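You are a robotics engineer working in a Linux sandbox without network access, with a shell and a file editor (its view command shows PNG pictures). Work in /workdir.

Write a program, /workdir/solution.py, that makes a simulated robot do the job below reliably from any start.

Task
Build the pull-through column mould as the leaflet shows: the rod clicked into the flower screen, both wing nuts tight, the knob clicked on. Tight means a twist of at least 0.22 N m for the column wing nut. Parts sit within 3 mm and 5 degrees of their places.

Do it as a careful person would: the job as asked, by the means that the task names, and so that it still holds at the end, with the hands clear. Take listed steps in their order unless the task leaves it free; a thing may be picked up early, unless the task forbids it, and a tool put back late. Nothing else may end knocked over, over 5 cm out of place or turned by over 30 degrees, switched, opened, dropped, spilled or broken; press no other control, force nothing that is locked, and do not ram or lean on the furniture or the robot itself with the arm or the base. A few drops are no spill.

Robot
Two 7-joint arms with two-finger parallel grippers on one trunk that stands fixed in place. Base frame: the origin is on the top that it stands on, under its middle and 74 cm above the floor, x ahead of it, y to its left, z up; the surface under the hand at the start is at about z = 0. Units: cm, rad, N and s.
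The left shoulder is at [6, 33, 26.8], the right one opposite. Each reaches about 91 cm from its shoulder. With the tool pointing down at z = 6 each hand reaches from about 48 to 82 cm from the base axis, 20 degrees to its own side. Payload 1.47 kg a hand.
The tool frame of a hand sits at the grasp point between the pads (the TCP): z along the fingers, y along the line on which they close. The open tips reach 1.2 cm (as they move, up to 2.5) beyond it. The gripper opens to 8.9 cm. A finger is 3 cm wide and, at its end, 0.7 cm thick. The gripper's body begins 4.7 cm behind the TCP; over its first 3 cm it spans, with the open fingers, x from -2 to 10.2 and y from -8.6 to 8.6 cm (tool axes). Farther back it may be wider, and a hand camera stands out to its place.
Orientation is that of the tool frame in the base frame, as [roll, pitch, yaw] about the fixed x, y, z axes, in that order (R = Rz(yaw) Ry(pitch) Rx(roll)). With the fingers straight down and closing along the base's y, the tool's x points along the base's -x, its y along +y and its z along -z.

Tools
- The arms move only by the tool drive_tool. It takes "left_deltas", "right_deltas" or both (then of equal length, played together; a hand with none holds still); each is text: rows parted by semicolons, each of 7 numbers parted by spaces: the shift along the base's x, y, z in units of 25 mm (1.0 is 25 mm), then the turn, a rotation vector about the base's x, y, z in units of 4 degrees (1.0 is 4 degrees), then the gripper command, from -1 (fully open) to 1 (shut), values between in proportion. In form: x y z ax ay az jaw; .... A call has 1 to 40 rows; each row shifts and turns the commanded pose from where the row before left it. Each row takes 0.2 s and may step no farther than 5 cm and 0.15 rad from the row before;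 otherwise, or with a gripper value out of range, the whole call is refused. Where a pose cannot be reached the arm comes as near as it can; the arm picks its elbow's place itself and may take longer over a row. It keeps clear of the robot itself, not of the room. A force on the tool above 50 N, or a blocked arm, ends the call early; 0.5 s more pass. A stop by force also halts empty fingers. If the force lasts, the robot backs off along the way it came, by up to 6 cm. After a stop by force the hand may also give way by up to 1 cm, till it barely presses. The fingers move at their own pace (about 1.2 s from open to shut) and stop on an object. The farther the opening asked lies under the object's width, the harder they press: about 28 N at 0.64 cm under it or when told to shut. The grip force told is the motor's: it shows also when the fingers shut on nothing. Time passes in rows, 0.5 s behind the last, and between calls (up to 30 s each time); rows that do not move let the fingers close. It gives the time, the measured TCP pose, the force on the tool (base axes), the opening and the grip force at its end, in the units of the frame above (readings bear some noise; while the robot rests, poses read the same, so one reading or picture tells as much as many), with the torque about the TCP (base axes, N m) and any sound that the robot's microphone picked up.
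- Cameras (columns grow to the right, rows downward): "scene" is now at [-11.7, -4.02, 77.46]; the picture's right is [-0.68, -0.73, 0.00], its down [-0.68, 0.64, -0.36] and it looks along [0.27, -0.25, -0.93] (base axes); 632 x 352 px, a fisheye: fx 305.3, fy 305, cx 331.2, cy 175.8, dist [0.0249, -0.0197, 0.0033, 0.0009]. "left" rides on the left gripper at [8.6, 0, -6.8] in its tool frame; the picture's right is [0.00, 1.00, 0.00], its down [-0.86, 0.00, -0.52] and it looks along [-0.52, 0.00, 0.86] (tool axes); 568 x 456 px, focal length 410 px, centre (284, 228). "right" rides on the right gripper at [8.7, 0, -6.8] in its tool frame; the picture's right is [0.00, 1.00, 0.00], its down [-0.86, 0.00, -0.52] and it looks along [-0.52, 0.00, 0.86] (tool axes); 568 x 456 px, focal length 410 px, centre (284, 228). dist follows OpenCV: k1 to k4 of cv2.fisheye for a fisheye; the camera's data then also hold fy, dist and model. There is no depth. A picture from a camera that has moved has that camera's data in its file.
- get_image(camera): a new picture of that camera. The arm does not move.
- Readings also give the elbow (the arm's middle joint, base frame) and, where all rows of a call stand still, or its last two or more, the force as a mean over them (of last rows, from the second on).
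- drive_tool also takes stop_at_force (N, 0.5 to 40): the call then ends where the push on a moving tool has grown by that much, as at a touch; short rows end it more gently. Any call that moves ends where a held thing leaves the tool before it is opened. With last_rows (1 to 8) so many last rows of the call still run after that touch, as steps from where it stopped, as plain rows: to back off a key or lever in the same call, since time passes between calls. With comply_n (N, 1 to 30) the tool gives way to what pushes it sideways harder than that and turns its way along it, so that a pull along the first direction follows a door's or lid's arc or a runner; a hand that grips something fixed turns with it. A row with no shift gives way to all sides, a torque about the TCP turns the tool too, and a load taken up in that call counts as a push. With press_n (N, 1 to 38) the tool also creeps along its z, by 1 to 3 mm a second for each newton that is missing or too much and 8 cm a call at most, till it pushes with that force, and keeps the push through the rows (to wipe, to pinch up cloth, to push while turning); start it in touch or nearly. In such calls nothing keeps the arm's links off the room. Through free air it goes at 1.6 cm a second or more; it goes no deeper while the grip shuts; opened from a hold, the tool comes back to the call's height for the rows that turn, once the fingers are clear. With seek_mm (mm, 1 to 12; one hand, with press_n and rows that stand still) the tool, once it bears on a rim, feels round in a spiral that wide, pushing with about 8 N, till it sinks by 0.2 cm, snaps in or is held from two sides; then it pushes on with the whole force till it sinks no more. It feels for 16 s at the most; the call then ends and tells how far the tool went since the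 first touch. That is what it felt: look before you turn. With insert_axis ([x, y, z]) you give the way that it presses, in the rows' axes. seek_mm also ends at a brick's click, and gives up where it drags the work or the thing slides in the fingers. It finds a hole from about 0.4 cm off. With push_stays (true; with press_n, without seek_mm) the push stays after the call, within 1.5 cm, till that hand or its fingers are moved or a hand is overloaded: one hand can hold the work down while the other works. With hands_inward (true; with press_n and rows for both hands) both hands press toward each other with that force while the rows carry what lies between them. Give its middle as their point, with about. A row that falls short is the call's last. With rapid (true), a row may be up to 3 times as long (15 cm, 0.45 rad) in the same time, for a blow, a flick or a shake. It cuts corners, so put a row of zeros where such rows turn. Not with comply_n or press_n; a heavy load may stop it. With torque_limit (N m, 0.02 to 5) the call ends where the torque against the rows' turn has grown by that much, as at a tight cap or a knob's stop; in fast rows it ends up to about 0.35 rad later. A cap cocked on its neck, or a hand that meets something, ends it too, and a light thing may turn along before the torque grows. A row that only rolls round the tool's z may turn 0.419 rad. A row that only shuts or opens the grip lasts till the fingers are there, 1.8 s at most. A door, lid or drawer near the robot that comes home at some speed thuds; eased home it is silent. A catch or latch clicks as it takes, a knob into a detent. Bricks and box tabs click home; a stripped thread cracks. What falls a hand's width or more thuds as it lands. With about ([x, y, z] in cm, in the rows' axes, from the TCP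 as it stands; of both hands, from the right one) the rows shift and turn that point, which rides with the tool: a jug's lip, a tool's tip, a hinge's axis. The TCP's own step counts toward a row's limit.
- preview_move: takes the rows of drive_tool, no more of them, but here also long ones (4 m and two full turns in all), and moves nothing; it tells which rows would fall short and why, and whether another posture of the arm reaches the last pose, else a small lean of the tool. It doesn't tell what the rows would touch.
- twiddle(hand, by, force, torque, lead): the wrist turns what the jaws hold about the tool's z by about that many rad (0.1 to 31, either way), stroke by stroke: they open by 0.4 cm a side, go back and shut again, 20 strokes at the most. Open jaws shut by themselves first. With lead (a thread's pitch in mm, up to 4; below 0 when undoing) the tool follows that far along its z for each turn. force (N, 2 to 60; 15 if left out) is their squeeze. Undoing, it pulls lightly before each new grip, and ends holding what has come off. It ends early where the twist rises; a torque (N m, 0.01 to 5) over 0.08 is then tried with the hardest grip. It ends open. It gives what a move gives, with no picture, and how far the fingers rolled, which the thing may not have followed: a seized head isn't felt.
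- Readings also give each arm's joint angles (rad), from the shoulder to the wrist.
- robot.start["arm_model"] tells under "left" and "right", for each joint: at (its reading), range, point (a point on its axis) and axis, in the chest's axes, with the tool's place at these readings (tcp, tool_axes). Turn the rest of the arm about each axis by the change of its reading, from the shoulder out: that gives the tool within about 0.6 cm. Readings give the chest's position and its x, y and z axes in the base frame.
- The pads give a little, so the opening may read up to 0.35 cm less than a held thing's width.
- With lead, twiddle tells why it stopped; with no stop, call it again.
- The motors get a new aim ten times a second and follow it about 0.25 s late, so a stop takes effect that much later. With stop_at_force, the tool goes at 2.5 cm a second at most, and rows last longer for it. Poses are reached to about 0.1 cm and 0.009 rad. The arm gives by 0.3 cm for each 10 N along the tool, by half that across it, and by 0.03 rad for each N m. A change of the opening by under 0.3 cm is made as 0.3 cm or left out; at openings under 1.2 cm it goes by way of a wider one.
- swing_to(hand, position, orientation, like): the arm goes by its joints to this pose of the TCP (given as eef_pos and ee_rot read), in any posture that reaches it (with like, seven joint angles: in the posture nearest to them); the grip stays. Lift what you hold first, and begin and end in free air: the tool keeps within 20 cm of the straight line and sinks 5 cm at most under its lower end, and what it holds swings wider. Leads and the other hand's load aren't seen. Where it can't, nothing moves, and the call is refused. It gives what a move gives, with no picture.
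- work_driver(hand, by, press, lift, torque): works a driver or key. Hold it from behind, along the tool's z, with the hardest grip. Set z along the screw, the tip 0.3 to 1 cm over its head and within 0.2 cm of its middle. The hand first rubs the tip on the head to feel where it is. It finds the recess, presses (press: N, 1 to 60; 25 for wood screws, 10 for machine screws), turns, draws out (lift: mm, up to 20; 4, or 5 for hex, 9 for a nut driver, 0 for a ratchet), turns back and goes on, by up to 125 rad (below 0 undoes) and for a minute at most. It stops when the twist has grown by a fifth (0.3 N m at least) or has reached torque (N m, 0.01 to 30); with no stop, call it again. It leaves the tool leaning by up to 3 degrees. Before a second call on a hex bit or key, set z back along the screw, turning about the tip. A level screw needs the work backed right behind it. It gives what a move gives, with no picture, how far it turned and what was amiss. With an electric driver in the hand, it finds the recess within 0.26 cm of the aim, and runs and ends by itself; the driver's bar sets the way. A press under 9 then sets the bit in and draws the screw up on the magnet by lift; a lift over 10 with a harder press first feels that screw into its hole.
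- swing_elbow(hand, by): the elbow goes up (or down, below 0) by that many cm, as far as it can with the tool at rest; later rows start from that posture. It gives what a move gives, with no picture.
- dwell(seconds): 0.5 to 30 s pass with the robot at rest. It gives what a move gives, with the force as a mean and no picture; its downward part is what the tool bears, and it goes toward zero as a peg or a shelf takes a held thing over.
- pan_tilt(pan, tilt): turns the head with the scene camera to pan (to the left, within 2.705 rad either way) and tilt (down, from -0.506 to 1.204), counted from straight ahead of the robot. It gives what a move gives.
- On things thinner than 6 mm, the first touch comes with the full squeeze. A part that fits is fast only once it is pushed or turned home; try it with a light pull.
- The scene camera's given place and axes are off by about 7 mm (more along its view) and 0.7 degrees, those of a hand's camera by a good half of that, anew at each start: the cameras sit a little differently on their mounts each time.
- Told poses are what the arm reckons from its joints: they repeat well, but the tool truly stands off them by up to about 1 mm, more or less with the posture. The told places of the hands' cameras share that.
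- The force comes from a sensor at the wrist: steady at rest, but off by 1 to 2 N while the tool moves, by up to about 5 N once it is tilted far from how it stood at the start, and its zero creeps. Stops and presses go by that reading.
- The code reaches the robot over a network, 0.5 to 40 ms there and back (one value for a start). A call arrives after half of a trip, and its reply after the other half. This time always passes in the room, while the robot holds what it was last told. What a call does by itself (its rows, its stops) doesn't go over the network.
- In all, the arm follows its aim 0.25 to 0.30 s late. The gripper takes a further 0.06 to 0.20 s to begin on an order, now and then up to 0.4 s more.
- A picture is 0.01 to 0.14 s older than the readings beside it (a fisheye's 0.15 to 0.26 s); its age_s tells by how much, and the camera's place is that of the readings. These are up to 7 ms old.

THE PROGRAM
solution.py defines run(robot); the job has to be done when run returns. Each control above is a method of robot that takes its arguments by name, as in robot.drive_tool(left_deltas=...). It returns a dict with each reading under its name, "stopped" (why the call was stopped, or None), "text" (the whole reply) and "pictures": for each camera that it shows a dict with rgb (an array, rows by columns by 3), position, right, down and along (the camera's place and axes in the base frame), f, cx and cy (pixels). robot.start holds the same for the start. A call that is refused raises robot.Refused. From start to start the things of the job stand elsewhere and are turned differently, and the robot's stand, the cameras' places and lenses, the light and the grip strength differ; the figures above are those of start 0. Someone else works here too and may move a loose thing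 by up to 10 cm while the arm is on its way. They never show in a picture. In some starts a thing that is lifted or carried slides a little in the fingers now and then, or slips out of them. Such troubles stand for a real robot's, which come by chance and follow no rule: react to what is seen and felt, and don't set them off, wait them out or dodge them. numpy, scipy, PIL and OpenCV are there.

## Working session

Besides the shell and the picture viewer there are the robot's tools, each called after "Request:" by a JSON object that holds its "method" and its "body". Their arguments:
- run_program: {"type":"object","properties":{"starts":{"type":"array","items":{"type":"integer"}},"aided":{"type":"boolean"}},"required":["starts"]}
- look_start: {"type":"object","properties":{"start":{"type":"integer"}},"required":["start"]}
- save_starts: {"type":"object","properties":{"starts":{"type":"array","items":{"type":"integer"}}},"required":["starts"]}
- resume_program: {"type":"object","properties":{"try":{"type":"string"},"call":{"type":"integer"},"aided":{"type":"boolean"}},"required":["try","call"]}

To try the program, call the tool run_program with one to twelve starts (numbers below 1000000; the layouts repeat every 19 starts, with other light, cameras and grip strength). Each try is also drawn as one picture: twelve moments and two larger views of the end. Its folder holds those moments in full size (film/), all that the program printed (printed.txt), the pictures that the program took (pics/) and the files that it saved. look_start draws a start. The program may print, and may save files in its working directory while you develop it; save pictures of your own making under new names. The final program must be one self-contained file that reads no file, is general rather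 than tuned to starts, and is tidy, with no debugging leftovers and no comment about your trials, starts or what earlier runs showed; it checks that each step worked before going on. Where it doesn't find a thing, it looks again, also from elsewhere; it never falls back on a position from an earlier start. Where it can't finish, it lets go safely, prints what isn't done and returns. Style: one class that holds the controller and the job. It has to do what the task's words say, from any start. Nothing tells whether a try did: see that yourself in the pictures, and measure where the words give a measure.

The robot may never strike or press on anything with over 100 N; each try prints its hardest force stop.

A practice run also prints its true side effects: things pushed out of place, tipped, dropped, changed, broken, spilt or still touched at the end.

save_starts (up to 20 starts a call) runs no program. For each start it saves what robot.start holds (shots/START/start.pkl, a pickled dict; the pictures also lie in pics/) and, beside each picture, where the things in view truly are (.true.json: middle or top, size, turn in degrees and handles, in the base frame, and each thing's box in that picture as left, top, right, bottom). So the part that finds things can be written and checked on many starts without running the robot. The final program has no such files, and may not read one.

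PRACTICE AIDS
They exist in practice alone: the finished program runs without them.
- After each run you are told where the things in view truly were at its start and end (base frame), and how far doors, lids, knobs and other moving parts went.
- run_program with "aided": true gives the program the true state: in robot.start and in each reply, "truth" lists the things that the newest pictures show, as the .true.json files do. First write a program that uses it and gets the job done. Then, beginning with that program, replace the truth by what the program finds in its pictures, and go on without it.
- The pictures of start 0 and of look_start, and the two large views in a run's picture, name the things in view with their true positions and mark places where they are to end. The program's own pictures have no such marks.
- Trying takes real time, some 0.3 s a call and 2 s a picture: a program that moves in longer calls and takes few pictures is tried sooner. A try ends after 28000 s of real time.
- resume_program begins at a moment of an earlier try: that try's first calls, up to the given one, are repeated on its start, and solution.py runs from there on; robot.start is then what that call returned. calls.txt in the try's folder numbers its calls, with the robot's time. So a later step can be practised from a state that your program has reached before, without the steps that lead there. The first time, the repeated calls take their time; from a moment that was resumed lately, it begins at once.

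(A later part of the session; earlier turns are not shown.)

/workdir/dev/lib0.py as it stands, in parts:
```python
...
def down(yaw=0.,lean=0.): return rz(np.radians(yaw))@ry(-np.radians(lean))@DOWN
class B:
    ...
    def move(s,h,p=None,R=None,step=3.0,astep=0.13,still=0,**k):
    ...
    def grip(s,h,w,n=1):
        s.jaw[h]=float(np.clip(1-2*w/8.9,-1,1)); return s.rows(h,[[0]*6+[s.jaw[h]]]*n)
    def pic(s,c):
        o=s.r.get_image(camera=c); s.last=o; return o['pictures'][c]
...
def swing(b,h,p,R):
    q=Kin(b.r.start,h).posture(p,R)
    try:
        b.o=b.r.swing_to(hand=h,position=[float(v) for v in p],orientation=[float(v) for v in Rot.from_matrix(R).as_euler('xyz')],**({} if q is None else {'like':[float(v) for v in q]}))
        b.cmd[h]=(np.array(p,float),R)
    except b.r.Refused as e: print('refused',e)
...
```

Request:
{"method": "resume_program", "body": {"try": "011_start0", "call": 185, "aided": true}}

```text
start 0: the program ran to its end; ended at 384 s after 50 calls; force stops 0; side effects: none; picture: runs/012_start0/film.png
truly, at the start (base frame, cm): column mould base middle [38.9, -21.6, 8.5], turned -66.0 degrees; silicone end plug middle [14.7, -19.4, 1.0], turned 129.0 degrees; flower screen middle [24.1, -10.0, 1.1], turned 160.0 degrees; mould tube middle [38.2, 9.7, 6.0], turned -138.0 degrees; guide bar middle [39.7, -39.1, 0.6], turned -5.0 degrees; pull rod middle [38.5, -3.7, 9.0], turned -62.0 degrees; pull knob middle [50.2, -24.6, 1.4], turned -151.0 degrees; column wing nut middle [19.4, -32.5, 1.0], turned -132.0 degrees; rod rest middle [38.5, -3.7, 1.8], turned -62.0 degrees; letter i block middle [29.8, 16.5, 1.2], turned -90.0 degrees; column mould leaflet middle [63.2, -25.2, 13.3], turned -90.0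 degrees; letter k block middle [23.3, 16.5, 1.2], turned 90.0 degrees; letter e block middle [29.8, 22.0, 1.2], turned -90.0 degrees; letter o block middle [23.3, 22.0, 1.2], turned -90.0 degrees
truly, at the end (base frame, cm): column mould base middle [42.5, -19.6, 8.5], turned -98.0 degrees; silicone end plug middle [42.5, -19.5, 2.4], turned 42.0 degrees; flower screen middle [42.5, -19.5, 4.2], turned 123.0 degrees; mould tube middle [42.5, -19.5, 7.8], turned -170.0 degrees; guide bar middle [42.5, -19.5, 14.4], turned -98.0 degrees; pull rod middle [42.5, -19.5, 12.3], turned -100.0 degrees; pull knob middle [50.2, -24.6, 1.4], turned -151.0 degrees; column wing nut middle [41.7, -25.5, 16.0], turned 39.0 degrees; column wing nut middle [19.4, -32.5, 1.0], turned -132.0 degrees; column mould leaflet middle [63.2, -25.2, 13.3], turned -90.0 degrees; letter e block middle [29.8, 22.0, 1.2], turned -90.0 degrees; letter i block middle [29.8, 16.5, 1.2], turned -90.0 degrees; rod rest middle [38.5, -3.7, 1.8], turned -62.0 degrees; letter o block middle [23.3, 22.0, 1.2], turned -90.0 degrees; letter k block middle [23.3, 16.5, 1.2], turned 90.0 degrees; stamp holder middle [26.8, 33.5, 1.8], turned -90.0 degrees
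now [41.41, -26.93, 18.45] 77 F [-0.3, 0.0, -0.2] Tz -0.01 w 2.11 nut 16.0 101.0 base ([38.9, -21.6], -66.0) stopped in row 3 ( 
grip [41.37, -26.89, 17.79] 101 F [-3.0, -0.5, -0.1] Tz 0.01 w 1.6 nut 16.0 101.0 base ([38.9, -21.6], -66.0)  
    X []
press [41.48, -26.86, 17.58] 101 F [-10.9, -2.0, 18.1] Tz 0.01 w 1.6 nut 16.0 101.0 base ([39.0, -21.6], -66.0)  
slow [41.47, -26.92, 17.57] 96 F [-10.5, -3.1, 18.3] Tz 0.11 w 1.6 nut 16.0 101.0 base ([39.0, -21.6], -66.0)  
slow [41.48, -26.96, 17.57] 89 F [-9.5, -3.2, 17.4] Tz 0.12 w 1.55 nut 16.0 101.0 base ([39.0, -21.6], -66.0)  
slow [41.55, -26.99, 17.58] 84 F [-9.0, -5.4, 17.6] Tz 0.18 w 1.55 nut 16.0 101.0 base ([39.0, -21.6], -66.0)  
slow [41.55, -27.01, 17.58] 78 F [-8.1, -6.3, 17.0] Tz 0.33 w 1.6 nut 16.0 100.0 base ([39.0, -21.6], -66.0)  
slow [41.58, -27.0, 17.59] 72 F [-9.6, -4.8, 19.6] Tz 0.36 w 1.6 nut 16.1 94.0 base ([39.0, -21.6], -66.0)  
slow [41.53, -27.02, 17.57] 66 F [-8.7, -6.4, 18.9] Tz 0.6 w 1.64 nut 16.0 89.0 base ([39.0, -21.6], -66.0)  
slow [41.52, -27.02, 17.57] 61 F [-8.1, -6.6, 16.9] Tz 0.66 w 1.64 nut 16.0 83.0 base ([39.0, -21.6], -66.0)  
slow [41.52, -27.02, 17.57] 55 F [-7.9, -7.4, 16.8] Tz 0.84 w 1.64 nut 16.0 78.0 base ([39.0, -21.6], -66.0)  
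slow [41.52, -27.01, 17.57] 49 F [-8.3, -5.2, 16.7] Tz 0.89 w 1.68 nut 16.0 72.0 base ([39.0, -21.6], -66.0)  
slow [41.39, -26.61, 17.55] 42 F [-12.0, 4.7, 17.7] Tz 0.34 w 1.64 nut 16.0 65.0 base ([39.5, -20.9], -72.0)  
slow [41.47, -26.45, 17.57] 36 F [-10.3, 7.7, 16.9] Tz 0.32 w 1.64 nut 16.0 59.0 base ([40.2, -20.5], -78.0)  
slow [41.54, -26.4, 17.57] 30 F [-9.5, 9.6, 17.9] Tz 0.33 w 1.64 nut 16.1 53.0 base ([40.8, -20.2], -84.0)  
slow [41.56, -26.26, 17.6] 24 F [-7.9, 10.9, 17.4] Tz 0.36 w 1.64 nut 16.0 47.0 base ([41.5, -20.0], -90.0)  
slow [41.63, -26.21, 17.63] 19 F [-7.9, 12.1, 18.2] Tz 0.4 w 1.64 nut 16.1 41.0 base ([42.3, -19.8], -96.0)  
    X []
open [41.64, -25.87, 17.6] 19 F [-0.4, -0.1, -0.2] Tz -0.01 w 4.8 nut 16.0 39.0 base ([42.5, -19.6], -98.0)  
free [40.8, -27.67, 22.96] [ 41. -27.  24.]
plain [40.78, -27.72, 22.62] [ 41.  -27.   23.7]
slowrows [40.79, -27.68, 22.62] [ 41.  -27.   23.4]
tl [40.83, -27.72, 22.58] [ 41.  -27.   23.1]
grip [40.75, -27.71, 22.61] [ 41.  -27.   22.8]
```

```bash
cd /workdir && head -6 runs/012_start0/printed.txt
```

```text
now [41.41, -26.93, 18.45] 77 F [-0.3, 0.0, -0.2] Tz -0.01 w 2.11 nut 16.0 101.0 base ([38.9, -21.6], -66.0) stopped in row 3 ( 
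grip [41.37, -26.89, 17.79] 101 F [-3.0, -0.5, -0.1] Tz 0.01 w 1.6 nut 16.0 101.0 base ([38.9, -21.6], -66.0)  
    X []
press [41.48, -26.86, 17.58] 101 F [-10.9, -2.0, 18.1] Tz 0.01 w 1.6 nut 16.0 101.0 base ([39.0, -21.6], -66.0)  
slow [41.47, -26.92, 17.57] 96 F [-10.5, -3.1, 18.3] Tz 0.11 w 1.6 nut 16.0 101.0 base ([39.0, -21.6], -66.0)  
slow [41.48, -26.96, 17.57] 89 F [-9.5, -3.2, 17.4] Tz 0.12 w 1.55 nut 16.0 101.0 base ([39.0, -21.6], -66.0)  
```

```bash
cd /workdir
cat > dev/e1.py <<'E'
def run(robot):
    import time
    b=B(robot); h='left'
    b.move('left',[38,-4,36]);
    swing(b,'left',[20,-12,27],down(107))
    def prev(p,yaw):
        p0,R0=b.cmd[h]; d=np.array([p[0],p[1],24])-p0; dy=yaw-107
        rows=[list(d/5)+[0,0,dy/8,0.2]]*2+[[0,0,(p[2]-24)/2.5,0,0,0,0.2]]
        t=time.time(); o=robot.preview_move(left_deltas='; '.join(' '.join(f'{v:.4f}' for v in r) for r in rows)); return o,time.time()-t
    for a in (-60,-90,-120,-150):
        swing(b,'right',[6+32*np.cos(np.radians(a)),-33+32*np.sin(np.radians(a)),36],down(a+180))
        for p in ((13.7,-25.2,3),(17.3,-29.9,3)):
            res=[]
            for yaw in range(-30,250,30):
                o,t=prev(p,yaw); res.append(o['text'])
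            if a==-60 and p[0]<14: print({k:v for k,v in o.items() if k not in('truth','text')},t); print(set(r[:400] for r in res[:4]))
            print(a,p,[len(r) for r in res])
    b.o=robot.pan_tilt(pan=-0.35,tilt=1.1); b.pic('scene')
E
cat dev/lib0.py dev/e1.py > solution.py
```

```text
(no output)
```

Request:
{"method": "run_program", "body": {"starts": [0], "aided": true}}

```text
start 0: the program ran to its end; ended at 14 s after 88 calls; force stops 0; side effects: none; picture: runs/013_start0/film.png
truly, at the start (base frame, cm): column mould base middle [38.9, -21.6, 8.5], turned -66.0 degrees; silicone end plug middle [14.7, -19.4, 1.0], turned 129.0 degrees; flower screen middle [24.1, -10.0, 1.1], turned 160.0 degrees; mould tube middle [38.2, 9.7, 6.0], turned -138.0 degrees; guide bar middle [39.7, -39.1, 0.6], turned -5.0 degrees; pull rod middle [38.5, -3.7, 9.0], turned -62.0 degrees; pull knob middle [50.2, -24.6, 1.4], turned -151.0 degrees; column wing nut middle [19.4, -32.5, 1.0], turned -132.0 degrees; rod rest middle [38.5, -3.7, 1.8], turned -62.0 degrees; letter i block middle [29.8, 16.5, 1.2], turned -90.0 degrees; column mould leaflet middle [63.2, -25.2, 13.3], turned -90.0 degrees; letter k block middle [23.3, 16.5, 1.2], turned 90.0 degrees; letter e block middle [29.8, 22.0, 1.2], turned -90.0 degrees; letter o block middle [23.3, 22.0, 1.2], turned -90.0 degrees
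truly, at the end (base frame, cm): column mould base middle [38.9, -21.6, 8.5], turned -66.0 degrees; silicone end plug middle [14.7, -19.4, 1.0], turned 129.0 degrees; flower screen middle [24.1, -10.0, 1.1], turned 160.0 degrees; mould tube middle [38.2, 9.7, 6.0], turned -138.0 degrees; guide bar middle [39.7, -39.1, 0.6], turned -5.0 degrees; pull rod middle [38.5, -3.7, 9.0], turned -62.0 degrees; pull knob middle [50.2, -24.6, 1.4], turned -151.0 degrees; column wing nut middle [28.5, -40.4, 1.0], turned -168.0 degrees; column wing nut middle [19.4, -32.5, 1.0], turned -132.0 degrees; rod rest middle [38.5, -3.7, 1.8], turned -62.0 degrees; letter k block middle [23.3, 16.5, 1.2], turned 90.0 degrees; letter i block middle [29.8, 16.5, 1.2], turned -90.0 degrees; letter o block middle [23.3, 22.0, 1.2], turned -90.0 degrees; letter e block middle [29.8, 22.0, 1.2], turned -90.0 degrees
{'stopped': None, 'left hand would fall short': 'row 1, 2, 3 (row 1: the arm would meet the other arm; short by 5.1 cm and 0.785 rad; no clear posture reaches the last pose from here; it does with the tool turned by [-0.506, -0.14, 0.0] rad about the base axes)', 'pictures': {}} 1.0343265533447266
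{'left hand would fall short: row 1, 2, 3 (row 1: the arm would meet the other arm; short by 4.1 cm and 0.367 rad; no clear posture reaches the last pose from here)', 'left hand would fall short: row 1, 2, 3 (row 1: the arm would meet the other arm; short by 4.9 cm and 0.785 rad; no clear posture reaches the last pose from here)', 'left hand would fall short: row 1, 2, 3 (row 1: the arm would meet the other arm; short by 3.3 cm and 0.175 rad; no clear posture reaches the last pose from here)', 'left hand would fall short: row 1, 2, 3 (row 1: the arm would meet the other arm; short by 4.6 cm and 0.576 rad; no clear posture reaches the last pose from here)'}
-60 (13.7, -25.2, 3) [162, 162, 162, 162, 162, 162, 162, 162, 239, 240]
-60 (17.3, -29.9, 3) [162, 240, 162, 161, 161, 161, 162, 237, 239, 162]
-90 (13.7, -25.2, 3) [162, 162, 162, 162, 162, 162, 162, 162, 239, 239]
-90 (17.3, -29.9, 3) [162, 240, 162, 162, 162, 162, 162, 240, 239, 161]
-120 (13.7, -25.2, 3) [162, 162, 162, 162, 161, 162, 162, 162, 239, 240]
-120 (17.3, -29.9, 3) [161, 240, 162, 162, 162, 162, 162, 238, 239, 162]
-150 (13.7, -25.2, 3) [162, 162, 162, 162, 162, 162, 162, 162, 239, 240]
-150 (17.3, -29.9, 3) [162, 240, 162, 161, 162, 162, 162, 238, 239, 162]
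```

```bash
cd /workdir && cat > dev/e1.py <<'E'
def run(robot):
    import time,re
    b=B(robot); h='left'
    b.move('left',[38,-4,36]);
    swing(b,'left',[22,-12,27],down(107))
    def prev(p,yaw):
        p0,R0=b.cmd[h]; d=np.array([p[0],p[1],24])-p0; dy=yaw-107
        rows=[[0,0,0,0,0,dy/4,0.2],list(d/2.5)+[0,0,0,0.2]]+[[0,0,(p[2]-24)/2.5,0,0,0,0.2]]
        t=time.time(); o=robot.preview_move(left_deltas='; '.join(' '.join(f'{v:.4f}' for v in r) for r in rows)); return o,time.time()-t
    b.grip(h,3.5)
    for a in (-70,-100,-130):
        swing(b,'right',[6+56*np.cos(np.radians(a)),-33+56*np.sin(np.radians(a)),30],down(a+180))
        for p in ((14.7,-19.4,3),(13.7,-25.2,3),(17.3,-29.9,3)):
            res=[]
            for yaw in range(-30,250,30):
                o,t=prev(p,yaw); m=re.search(r'\(row (\d): (.*?); short by ([\d.]+)',o['text']); res.append(f'r{m[1]}:{m[3]}' if m else 'ok')
                if not m: ok={k:v for k,v in o.items() if k not in('truth',)}
            print(a,p,*res)
    print(ok)
    b.o=robot.pan_tilt(pan=-0.35,tilt=1.1); b.pic('scene')
E
cat dev/lib0.py dev/e1.py > solution.py
```

```text
(no output)
```

Request:
{"method": "run_program", "body": {"starts": [0], "aided": true}}

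```text
start 0: the program ran to its end; ended at 14 s after 98 calls; force stops 0; side effects: none; picture: runs/014_start0/film.png
truly, at the start (base frame, cm): column mould base middle [38.9, -21.6, 8.5], turned -66.0 degrees; silicone end plug middle [14.7, -19.4, 1.0], turned 129.0 degrees; flower screen middle [24.1, -10.0, 1.1], turned 160.0 degrees; mould tube middle [38.2, 9.7, 6.0], turned -138.0 degrees; guide bar middle [39.7, -39.1, 0.6], turned -5.0 degrees; pull rod middle [38.5, -3.7, 9.0], turned -62.0 degrees; pull knob middle [50.2, -24.6, 1.4], turned -151.0 degrees; column wing nut middle [19.4, -32.5, 1.0], turned -132.0 degrees; rod rest middle [38.5, -3.7, 1.8], turned -62.0 degrees; letter i block middle [29.8, 16.5, 1.2], turned -90.0 degrees; column mould leaflet middle [63.2, -25.2, 13.3], turned -90.0 degrees; letter k block middle [23.3, 16.5, 1.2], turned 90.0 degrees; letter e block middle [29.8, 22.0, 1.2], turned -90.0 degrees; letter o block middle [23.3, 22.0, 1.2], turned -90.0 degrees
truly, at the end (base frame, cm): column mould base middle [38.9, -21.6, 8.5], turned -66.0 degrees; silicone end plug middle [14.7, -19.4, 1.0], turned 129.0 degrees; flower screen middle [24.1, -10.0, 1.1], turned 160.0 degrees; mould tube middle [38.2, 9.7, 6.0], turned -138.0 degrees; guide bar middle [39.7, -39.1, 0.6], turned -5.0 degrees; pull rod middle [38.5, -3.7, 9.0], turned -62.0 degrees; pull knob middle [50.2, -24.6, 1.4], turned -151.0 degrees; column wing nut middle [28.5, -40.4, 1.0], turned -168.0 degrees; column wing nut middle [19.4, -32.5, 1.0], turned -132.0 degrees; rod rest middle [38.5, -3.7, 1.8], turned -62.0 degrees; letter k block middle [23.3, 16.5, 1.2], turned 90.0 degrees; letter o block middle [23.3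, 22.0, 1.2], turned -90.0 degrees; letter e block middle [29.8, 22.0, 1.2], turned -90.0 degrees
-70 (14.7, -19.4, 3) r2:0.6 r2:1.7 r3:19.0 r2:3.8 r2:5.0 r2:0.9 r2:0.6 r2:1.7 ok r3:17.9
-70 (13.7, -25.2, 3) r2:7.4 r2:7.3 r2:5.6 r2:10.2 r2:10.0 r2:5.5 r2:7.4 r2:7.3 r2:5.0 r2:5.6
-70 (17.3, -29.9, 3) r2:10.6 r2:9.2 r2:10.1 r2:13.3 r2:12.0 r2:9.1 r2:10.6 r2:9.2 r2:8.2 r2:8.5
-100 (14.7, -19.4, 3) ok ok r3:16.3 r3:20.6 r3:20.1 ok ok ok ok ok
-100 (13.7, -25.2, 3) r2:3.7 r2:3.1 r2:2.7 r2:6.1 r2:6.0 r2:2.5 r2:3.7 r2:3.1 r2:1.5 r2:1.7
-100 (17.3, -29.9, 3) r2:6.6 r2:5.9 r2:6.3 r2:9.4 r2:8.5 r2:5.4 r2:6.6 r2:5.9 r2:4.5 r2:4.5
-130 (14.7, -19.4, 3) ok ok r3:18.5 r3:20.1 ok ok ok ok ok ok
-130 (13.7, -25.2, 3) r2:1.5 r2:0.9 r2:3.7 r2:3.0 r2:1.9 r2:2.4 r2:1.5 r2:0.9 r3:19.3 r3:19.3
-130 (17.3, -29.9, 3) r2:3.4 r2:3.1 r2:4.4 r2:5.4 r2:3.1 r2:3.4 r2:3.4 r2:1.2 r2:1.0 r2:1.0
{'stopped': None, 'text': 'every row is in reach', 'every row is in reach': '', 'pictures': {}}
```

```bash
cd /workdir && cat > dev/e1.py <<'E'
def run(robot):
    import time,re
    b=B(robot); S=np.array([6,-33,0.])
    def U(a): return np.array([np.cos(np.radians(a)),np.sin(np.radians(a)),0])
    b.move('left',[38,-4,36]);
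    def prev(h,y0,bear,z,yaw,lean=0):
        p0,R0=b.cmd[h]; p1=S+30*U(bear)+[0,0,z]; p2=S+4*U(bear)+[0,0,z]; j=b.jaw[h]
        rows=[[0,0,0,0,0,(yaw-y0)/8,j]]*2+[list((p1-p0)/2.5)+list(U(bear+90)*lean/4)+[j],list((p2-p1)/2.5)+[0,0,0,j]]
        o=robot.preview_move(**{h+'_deltas':'; '.join(' '.join(f'{v:.4f}' for v in r) for r in rows)})
        m=re.search(r'\(row (\d): (.*?); short by ([\d.]+)',o['text'])
        if m: why.add(m[2])
        return ('ok' if 'every' in o['text'] else o['text'][:150]) if not m else f'{4+float(m[3]):.1f}' if m[1]=='4' else 'r'+m[1]
    why=set()
    swing(b,'left',[30,-12,27],down(120)); b.grip('left',3.5)
    for r,z in ((56,30),(66,10)):
      res=[]
      for a in (-80,-100,-120,-140,-155,-170):
        if z<20 and a>-110: continue
        swing(b,'right',S+r*U(a)+[0,0,z],down(a+180))
        res.append((a,[prev('left',120,bear,3,bear+180) for bear in (0,45,90)]))
      print('park',r,z,res)
    swing(b,'right',S+56*U(-150)+[0,0,30],down(30))
    for z in (3,10,18,26): print('z',z,[prev('left',120,20,z,yaw) for yaw in range(-40,261,30)])
    for lean in (10,20): print('lean',lean,[prev('left',120,45,3,yaw,lean) for yaw in range(-15,286,30)])
    b.grip('left',8.9); print('open',[prev('left',120,20,3,yaw) for yaw in range(-40,261,30)])
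    swing(b,'left',[30,60,35],down(220)); swing(b,'right',[36,-25,30],down(200)); b.grip('right',3.5)
    for lean in (0,10,20,30): print('right lean',lean,[prev('right',200,20,3,yaw,lean) for yaw in range(80,321,40)])
    for z in (10,18,26): print('right z',z,[prev('right',200,20,z,yaw) for yaw in range(80,321,40)])
    print(why)
E
cat dev/lib0.py dev/e1.py > solution.py
```

```text
(no output)
```

Request:
{"method": "run_program", "body": {"starts": [0], "aided": true}}

```text
start 0: the program ran to its end; ended at 35 s after 174 calls; force stops 0; side effects: none; picture: runs/015_start0/film.png
truly, at the start (base frame, cm): column mould base middle [38.9, -21.6, 8.5], turned -66.0 degrees; silicone end plug middle [14.7, -19.4, 1.0], turned 129.0 degrees; flower screen middle [24.1, -10.0, 1.1], turned 160.0 degrees; mould tube middle [38.2, 9.7, 6.0], turned -138.0 degrees; guide bar middle [39.7, -39.1, 0.6], turned -5.0 degrees; pull rod middle [38.5, -3.7, 9.0], turned -62.0 degrees; pull knob middle [50.2, -24.6, 1.4], turned -151.0 degrees; column wing nut middle [19.4, -32.5, 1.0], turned -132.0 degrees; rod rest middle [38.5, -3.7, 1.8], turned -62.0 degrees; letter i block middle [29.8, 16.5, 1.2], turned -90.0 degrees; column mould leaflet middle [63.2, -25.2, 13.3], turned -90.0 degrees; letter k block middle [23.3, 16.5, 1.2], turned 90.0 degrees; letter e block middle [29.8, 22.0, 1.2], turned -90.0 degrees; letter o block middle [23.3, 22.0, 1.2], turned -90.0 degrees
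truly, at the end (base frame, cm): column mould base middle [38.9, -21.6, 8.5], turned -66.0 degrees; silicone end plug middle [14.7, -19.4, 1.0], turned 129.0 degrees; flower screen middle [24.1, -10.0, 1.1], turned 160.0 degrees; mould tube middle [38.2, 9.7, 6.0], turned -138.0 degrees; guide bar middle [39.7, -39.1, 0.6], turned -5.0 degrees; pull rod middle [38.5, -3.7, 9.0], turned -62.0 degrees; pull knob middle [50.2, -24.6, 1.4], turned -151.0 degrees; column wing nut middle [28.5, -40.4, 1.0], turned -168.0 degrees; column wing nut middle [19.4, -32.5, 1.0], turned -132.0 degrees; kaolin dose jar middle [36.3, 61.5, 2.8], turned -90.0 degrees; column mould leaflet middle [63.2, -25.2, 13.3], turned -90.0 degrees; oats dose jar middle [44.8, 61.5, 2.8], turned -90.0 degrees; rod rest middle [38.5, -3.7, 1.8], turned -62.0 degrees; holder arm middle [35.3, 73.3, 0.7], turned -180.0 degrees; splash lid middle [46.3, 73.0, 1.7], turned -90.0 degrees; lock wedge middle [34.3, 39.5, 1.1], turned -90.0 degrees
park 56 30 [(-80, ['18.1', '15.1', 'r3']), (-100, ['18.2', '12.3', 'r3']), (-120, ['15.8', '12.3', 'r3']), (-140, ['12.8', '12.3', 'r3']), (-155, ['12.8', '12.3', 'r3']), (-170, ['12.8', '12.3', 'r3'])]
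park 66 10 [(-120, ['15.5', '12.3', 'r3']), (-140, ['12.8', '12.3', 'r3']), (-155, ['12.8', '12.3', 'r3']), (-170, ['12.8', '12.3', 'r3'])]
z 3 ['14.0', '14.6', '17.9', '15.8', '13.6', '15.1', '14.0', '12.4', '12.7', '12.7', '13.6']
z 10 ['12.8', '15.1', '17.7', '15.1', '12.3', '13.9', '12.8', '12.4', '12.4', '12.3', '12.1']
z 18 ['11.6', '16.3', '17.5', '17.0', '13.3', '12.8', '11.4', '12.4', '12.4', '11.9', '11.6']
z 26 ['11.7', '10.8', '12.9', '14.8', '11.7', '12.0', '11.7', '9.7', '9.0', '9.7', '11.6']
lean 10 ['12.9', '13.1', '15.9', '14.0', '11.9', '13.7', '12.9', '10.5', '10.8', '10.8', '11.9']
lean 20 ['11.7', '11.3', '14.0', '12.3', '10.8', '12.3', '11.7', '10.5', '9.4', '10.0', '10.8']
open ['15.0', '14.6', '17.9', '15.8', '14.3', '16.5', '15.0', '12.4', '12.7', '12.7', '14.3']
right lean 0 ['18.9', '18.1', '18.1', '18.1', '17.9', '18.1', '18.1']
right lean 10 ['13.7', '14.3', '13.7', '13.7', '13.7', '14.2', '13.7']
right lean 20 ['11.6', '12.8', '11.7', '9.8', '11.2', '12.8', '12.1']
right lean 30 ['11.6', '11.9', '11.3', '9.8', '11.2', '11.9', '11.7']
right z 10 ['13.9', '14.0', '13.9', '13.9', '13.9', '13.9', '13.9']
right z 18 ['12.7', '12.8', '12.1', '12.7', '12.5', '12.9', '12.8']
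right z 26 ['11.4', '11.9', '10.0', '8.7', '9.7', '12.4', '12.1']
{"the arm would meet the robot's body", 'joint 4 at its end (1 is at the shoulder)', 'joint 7 at its end (1 is at the shoulder)', 'the arm would meet the other arm', 'joint 2, 4 at its end (1 is at the shoulder)'}
```

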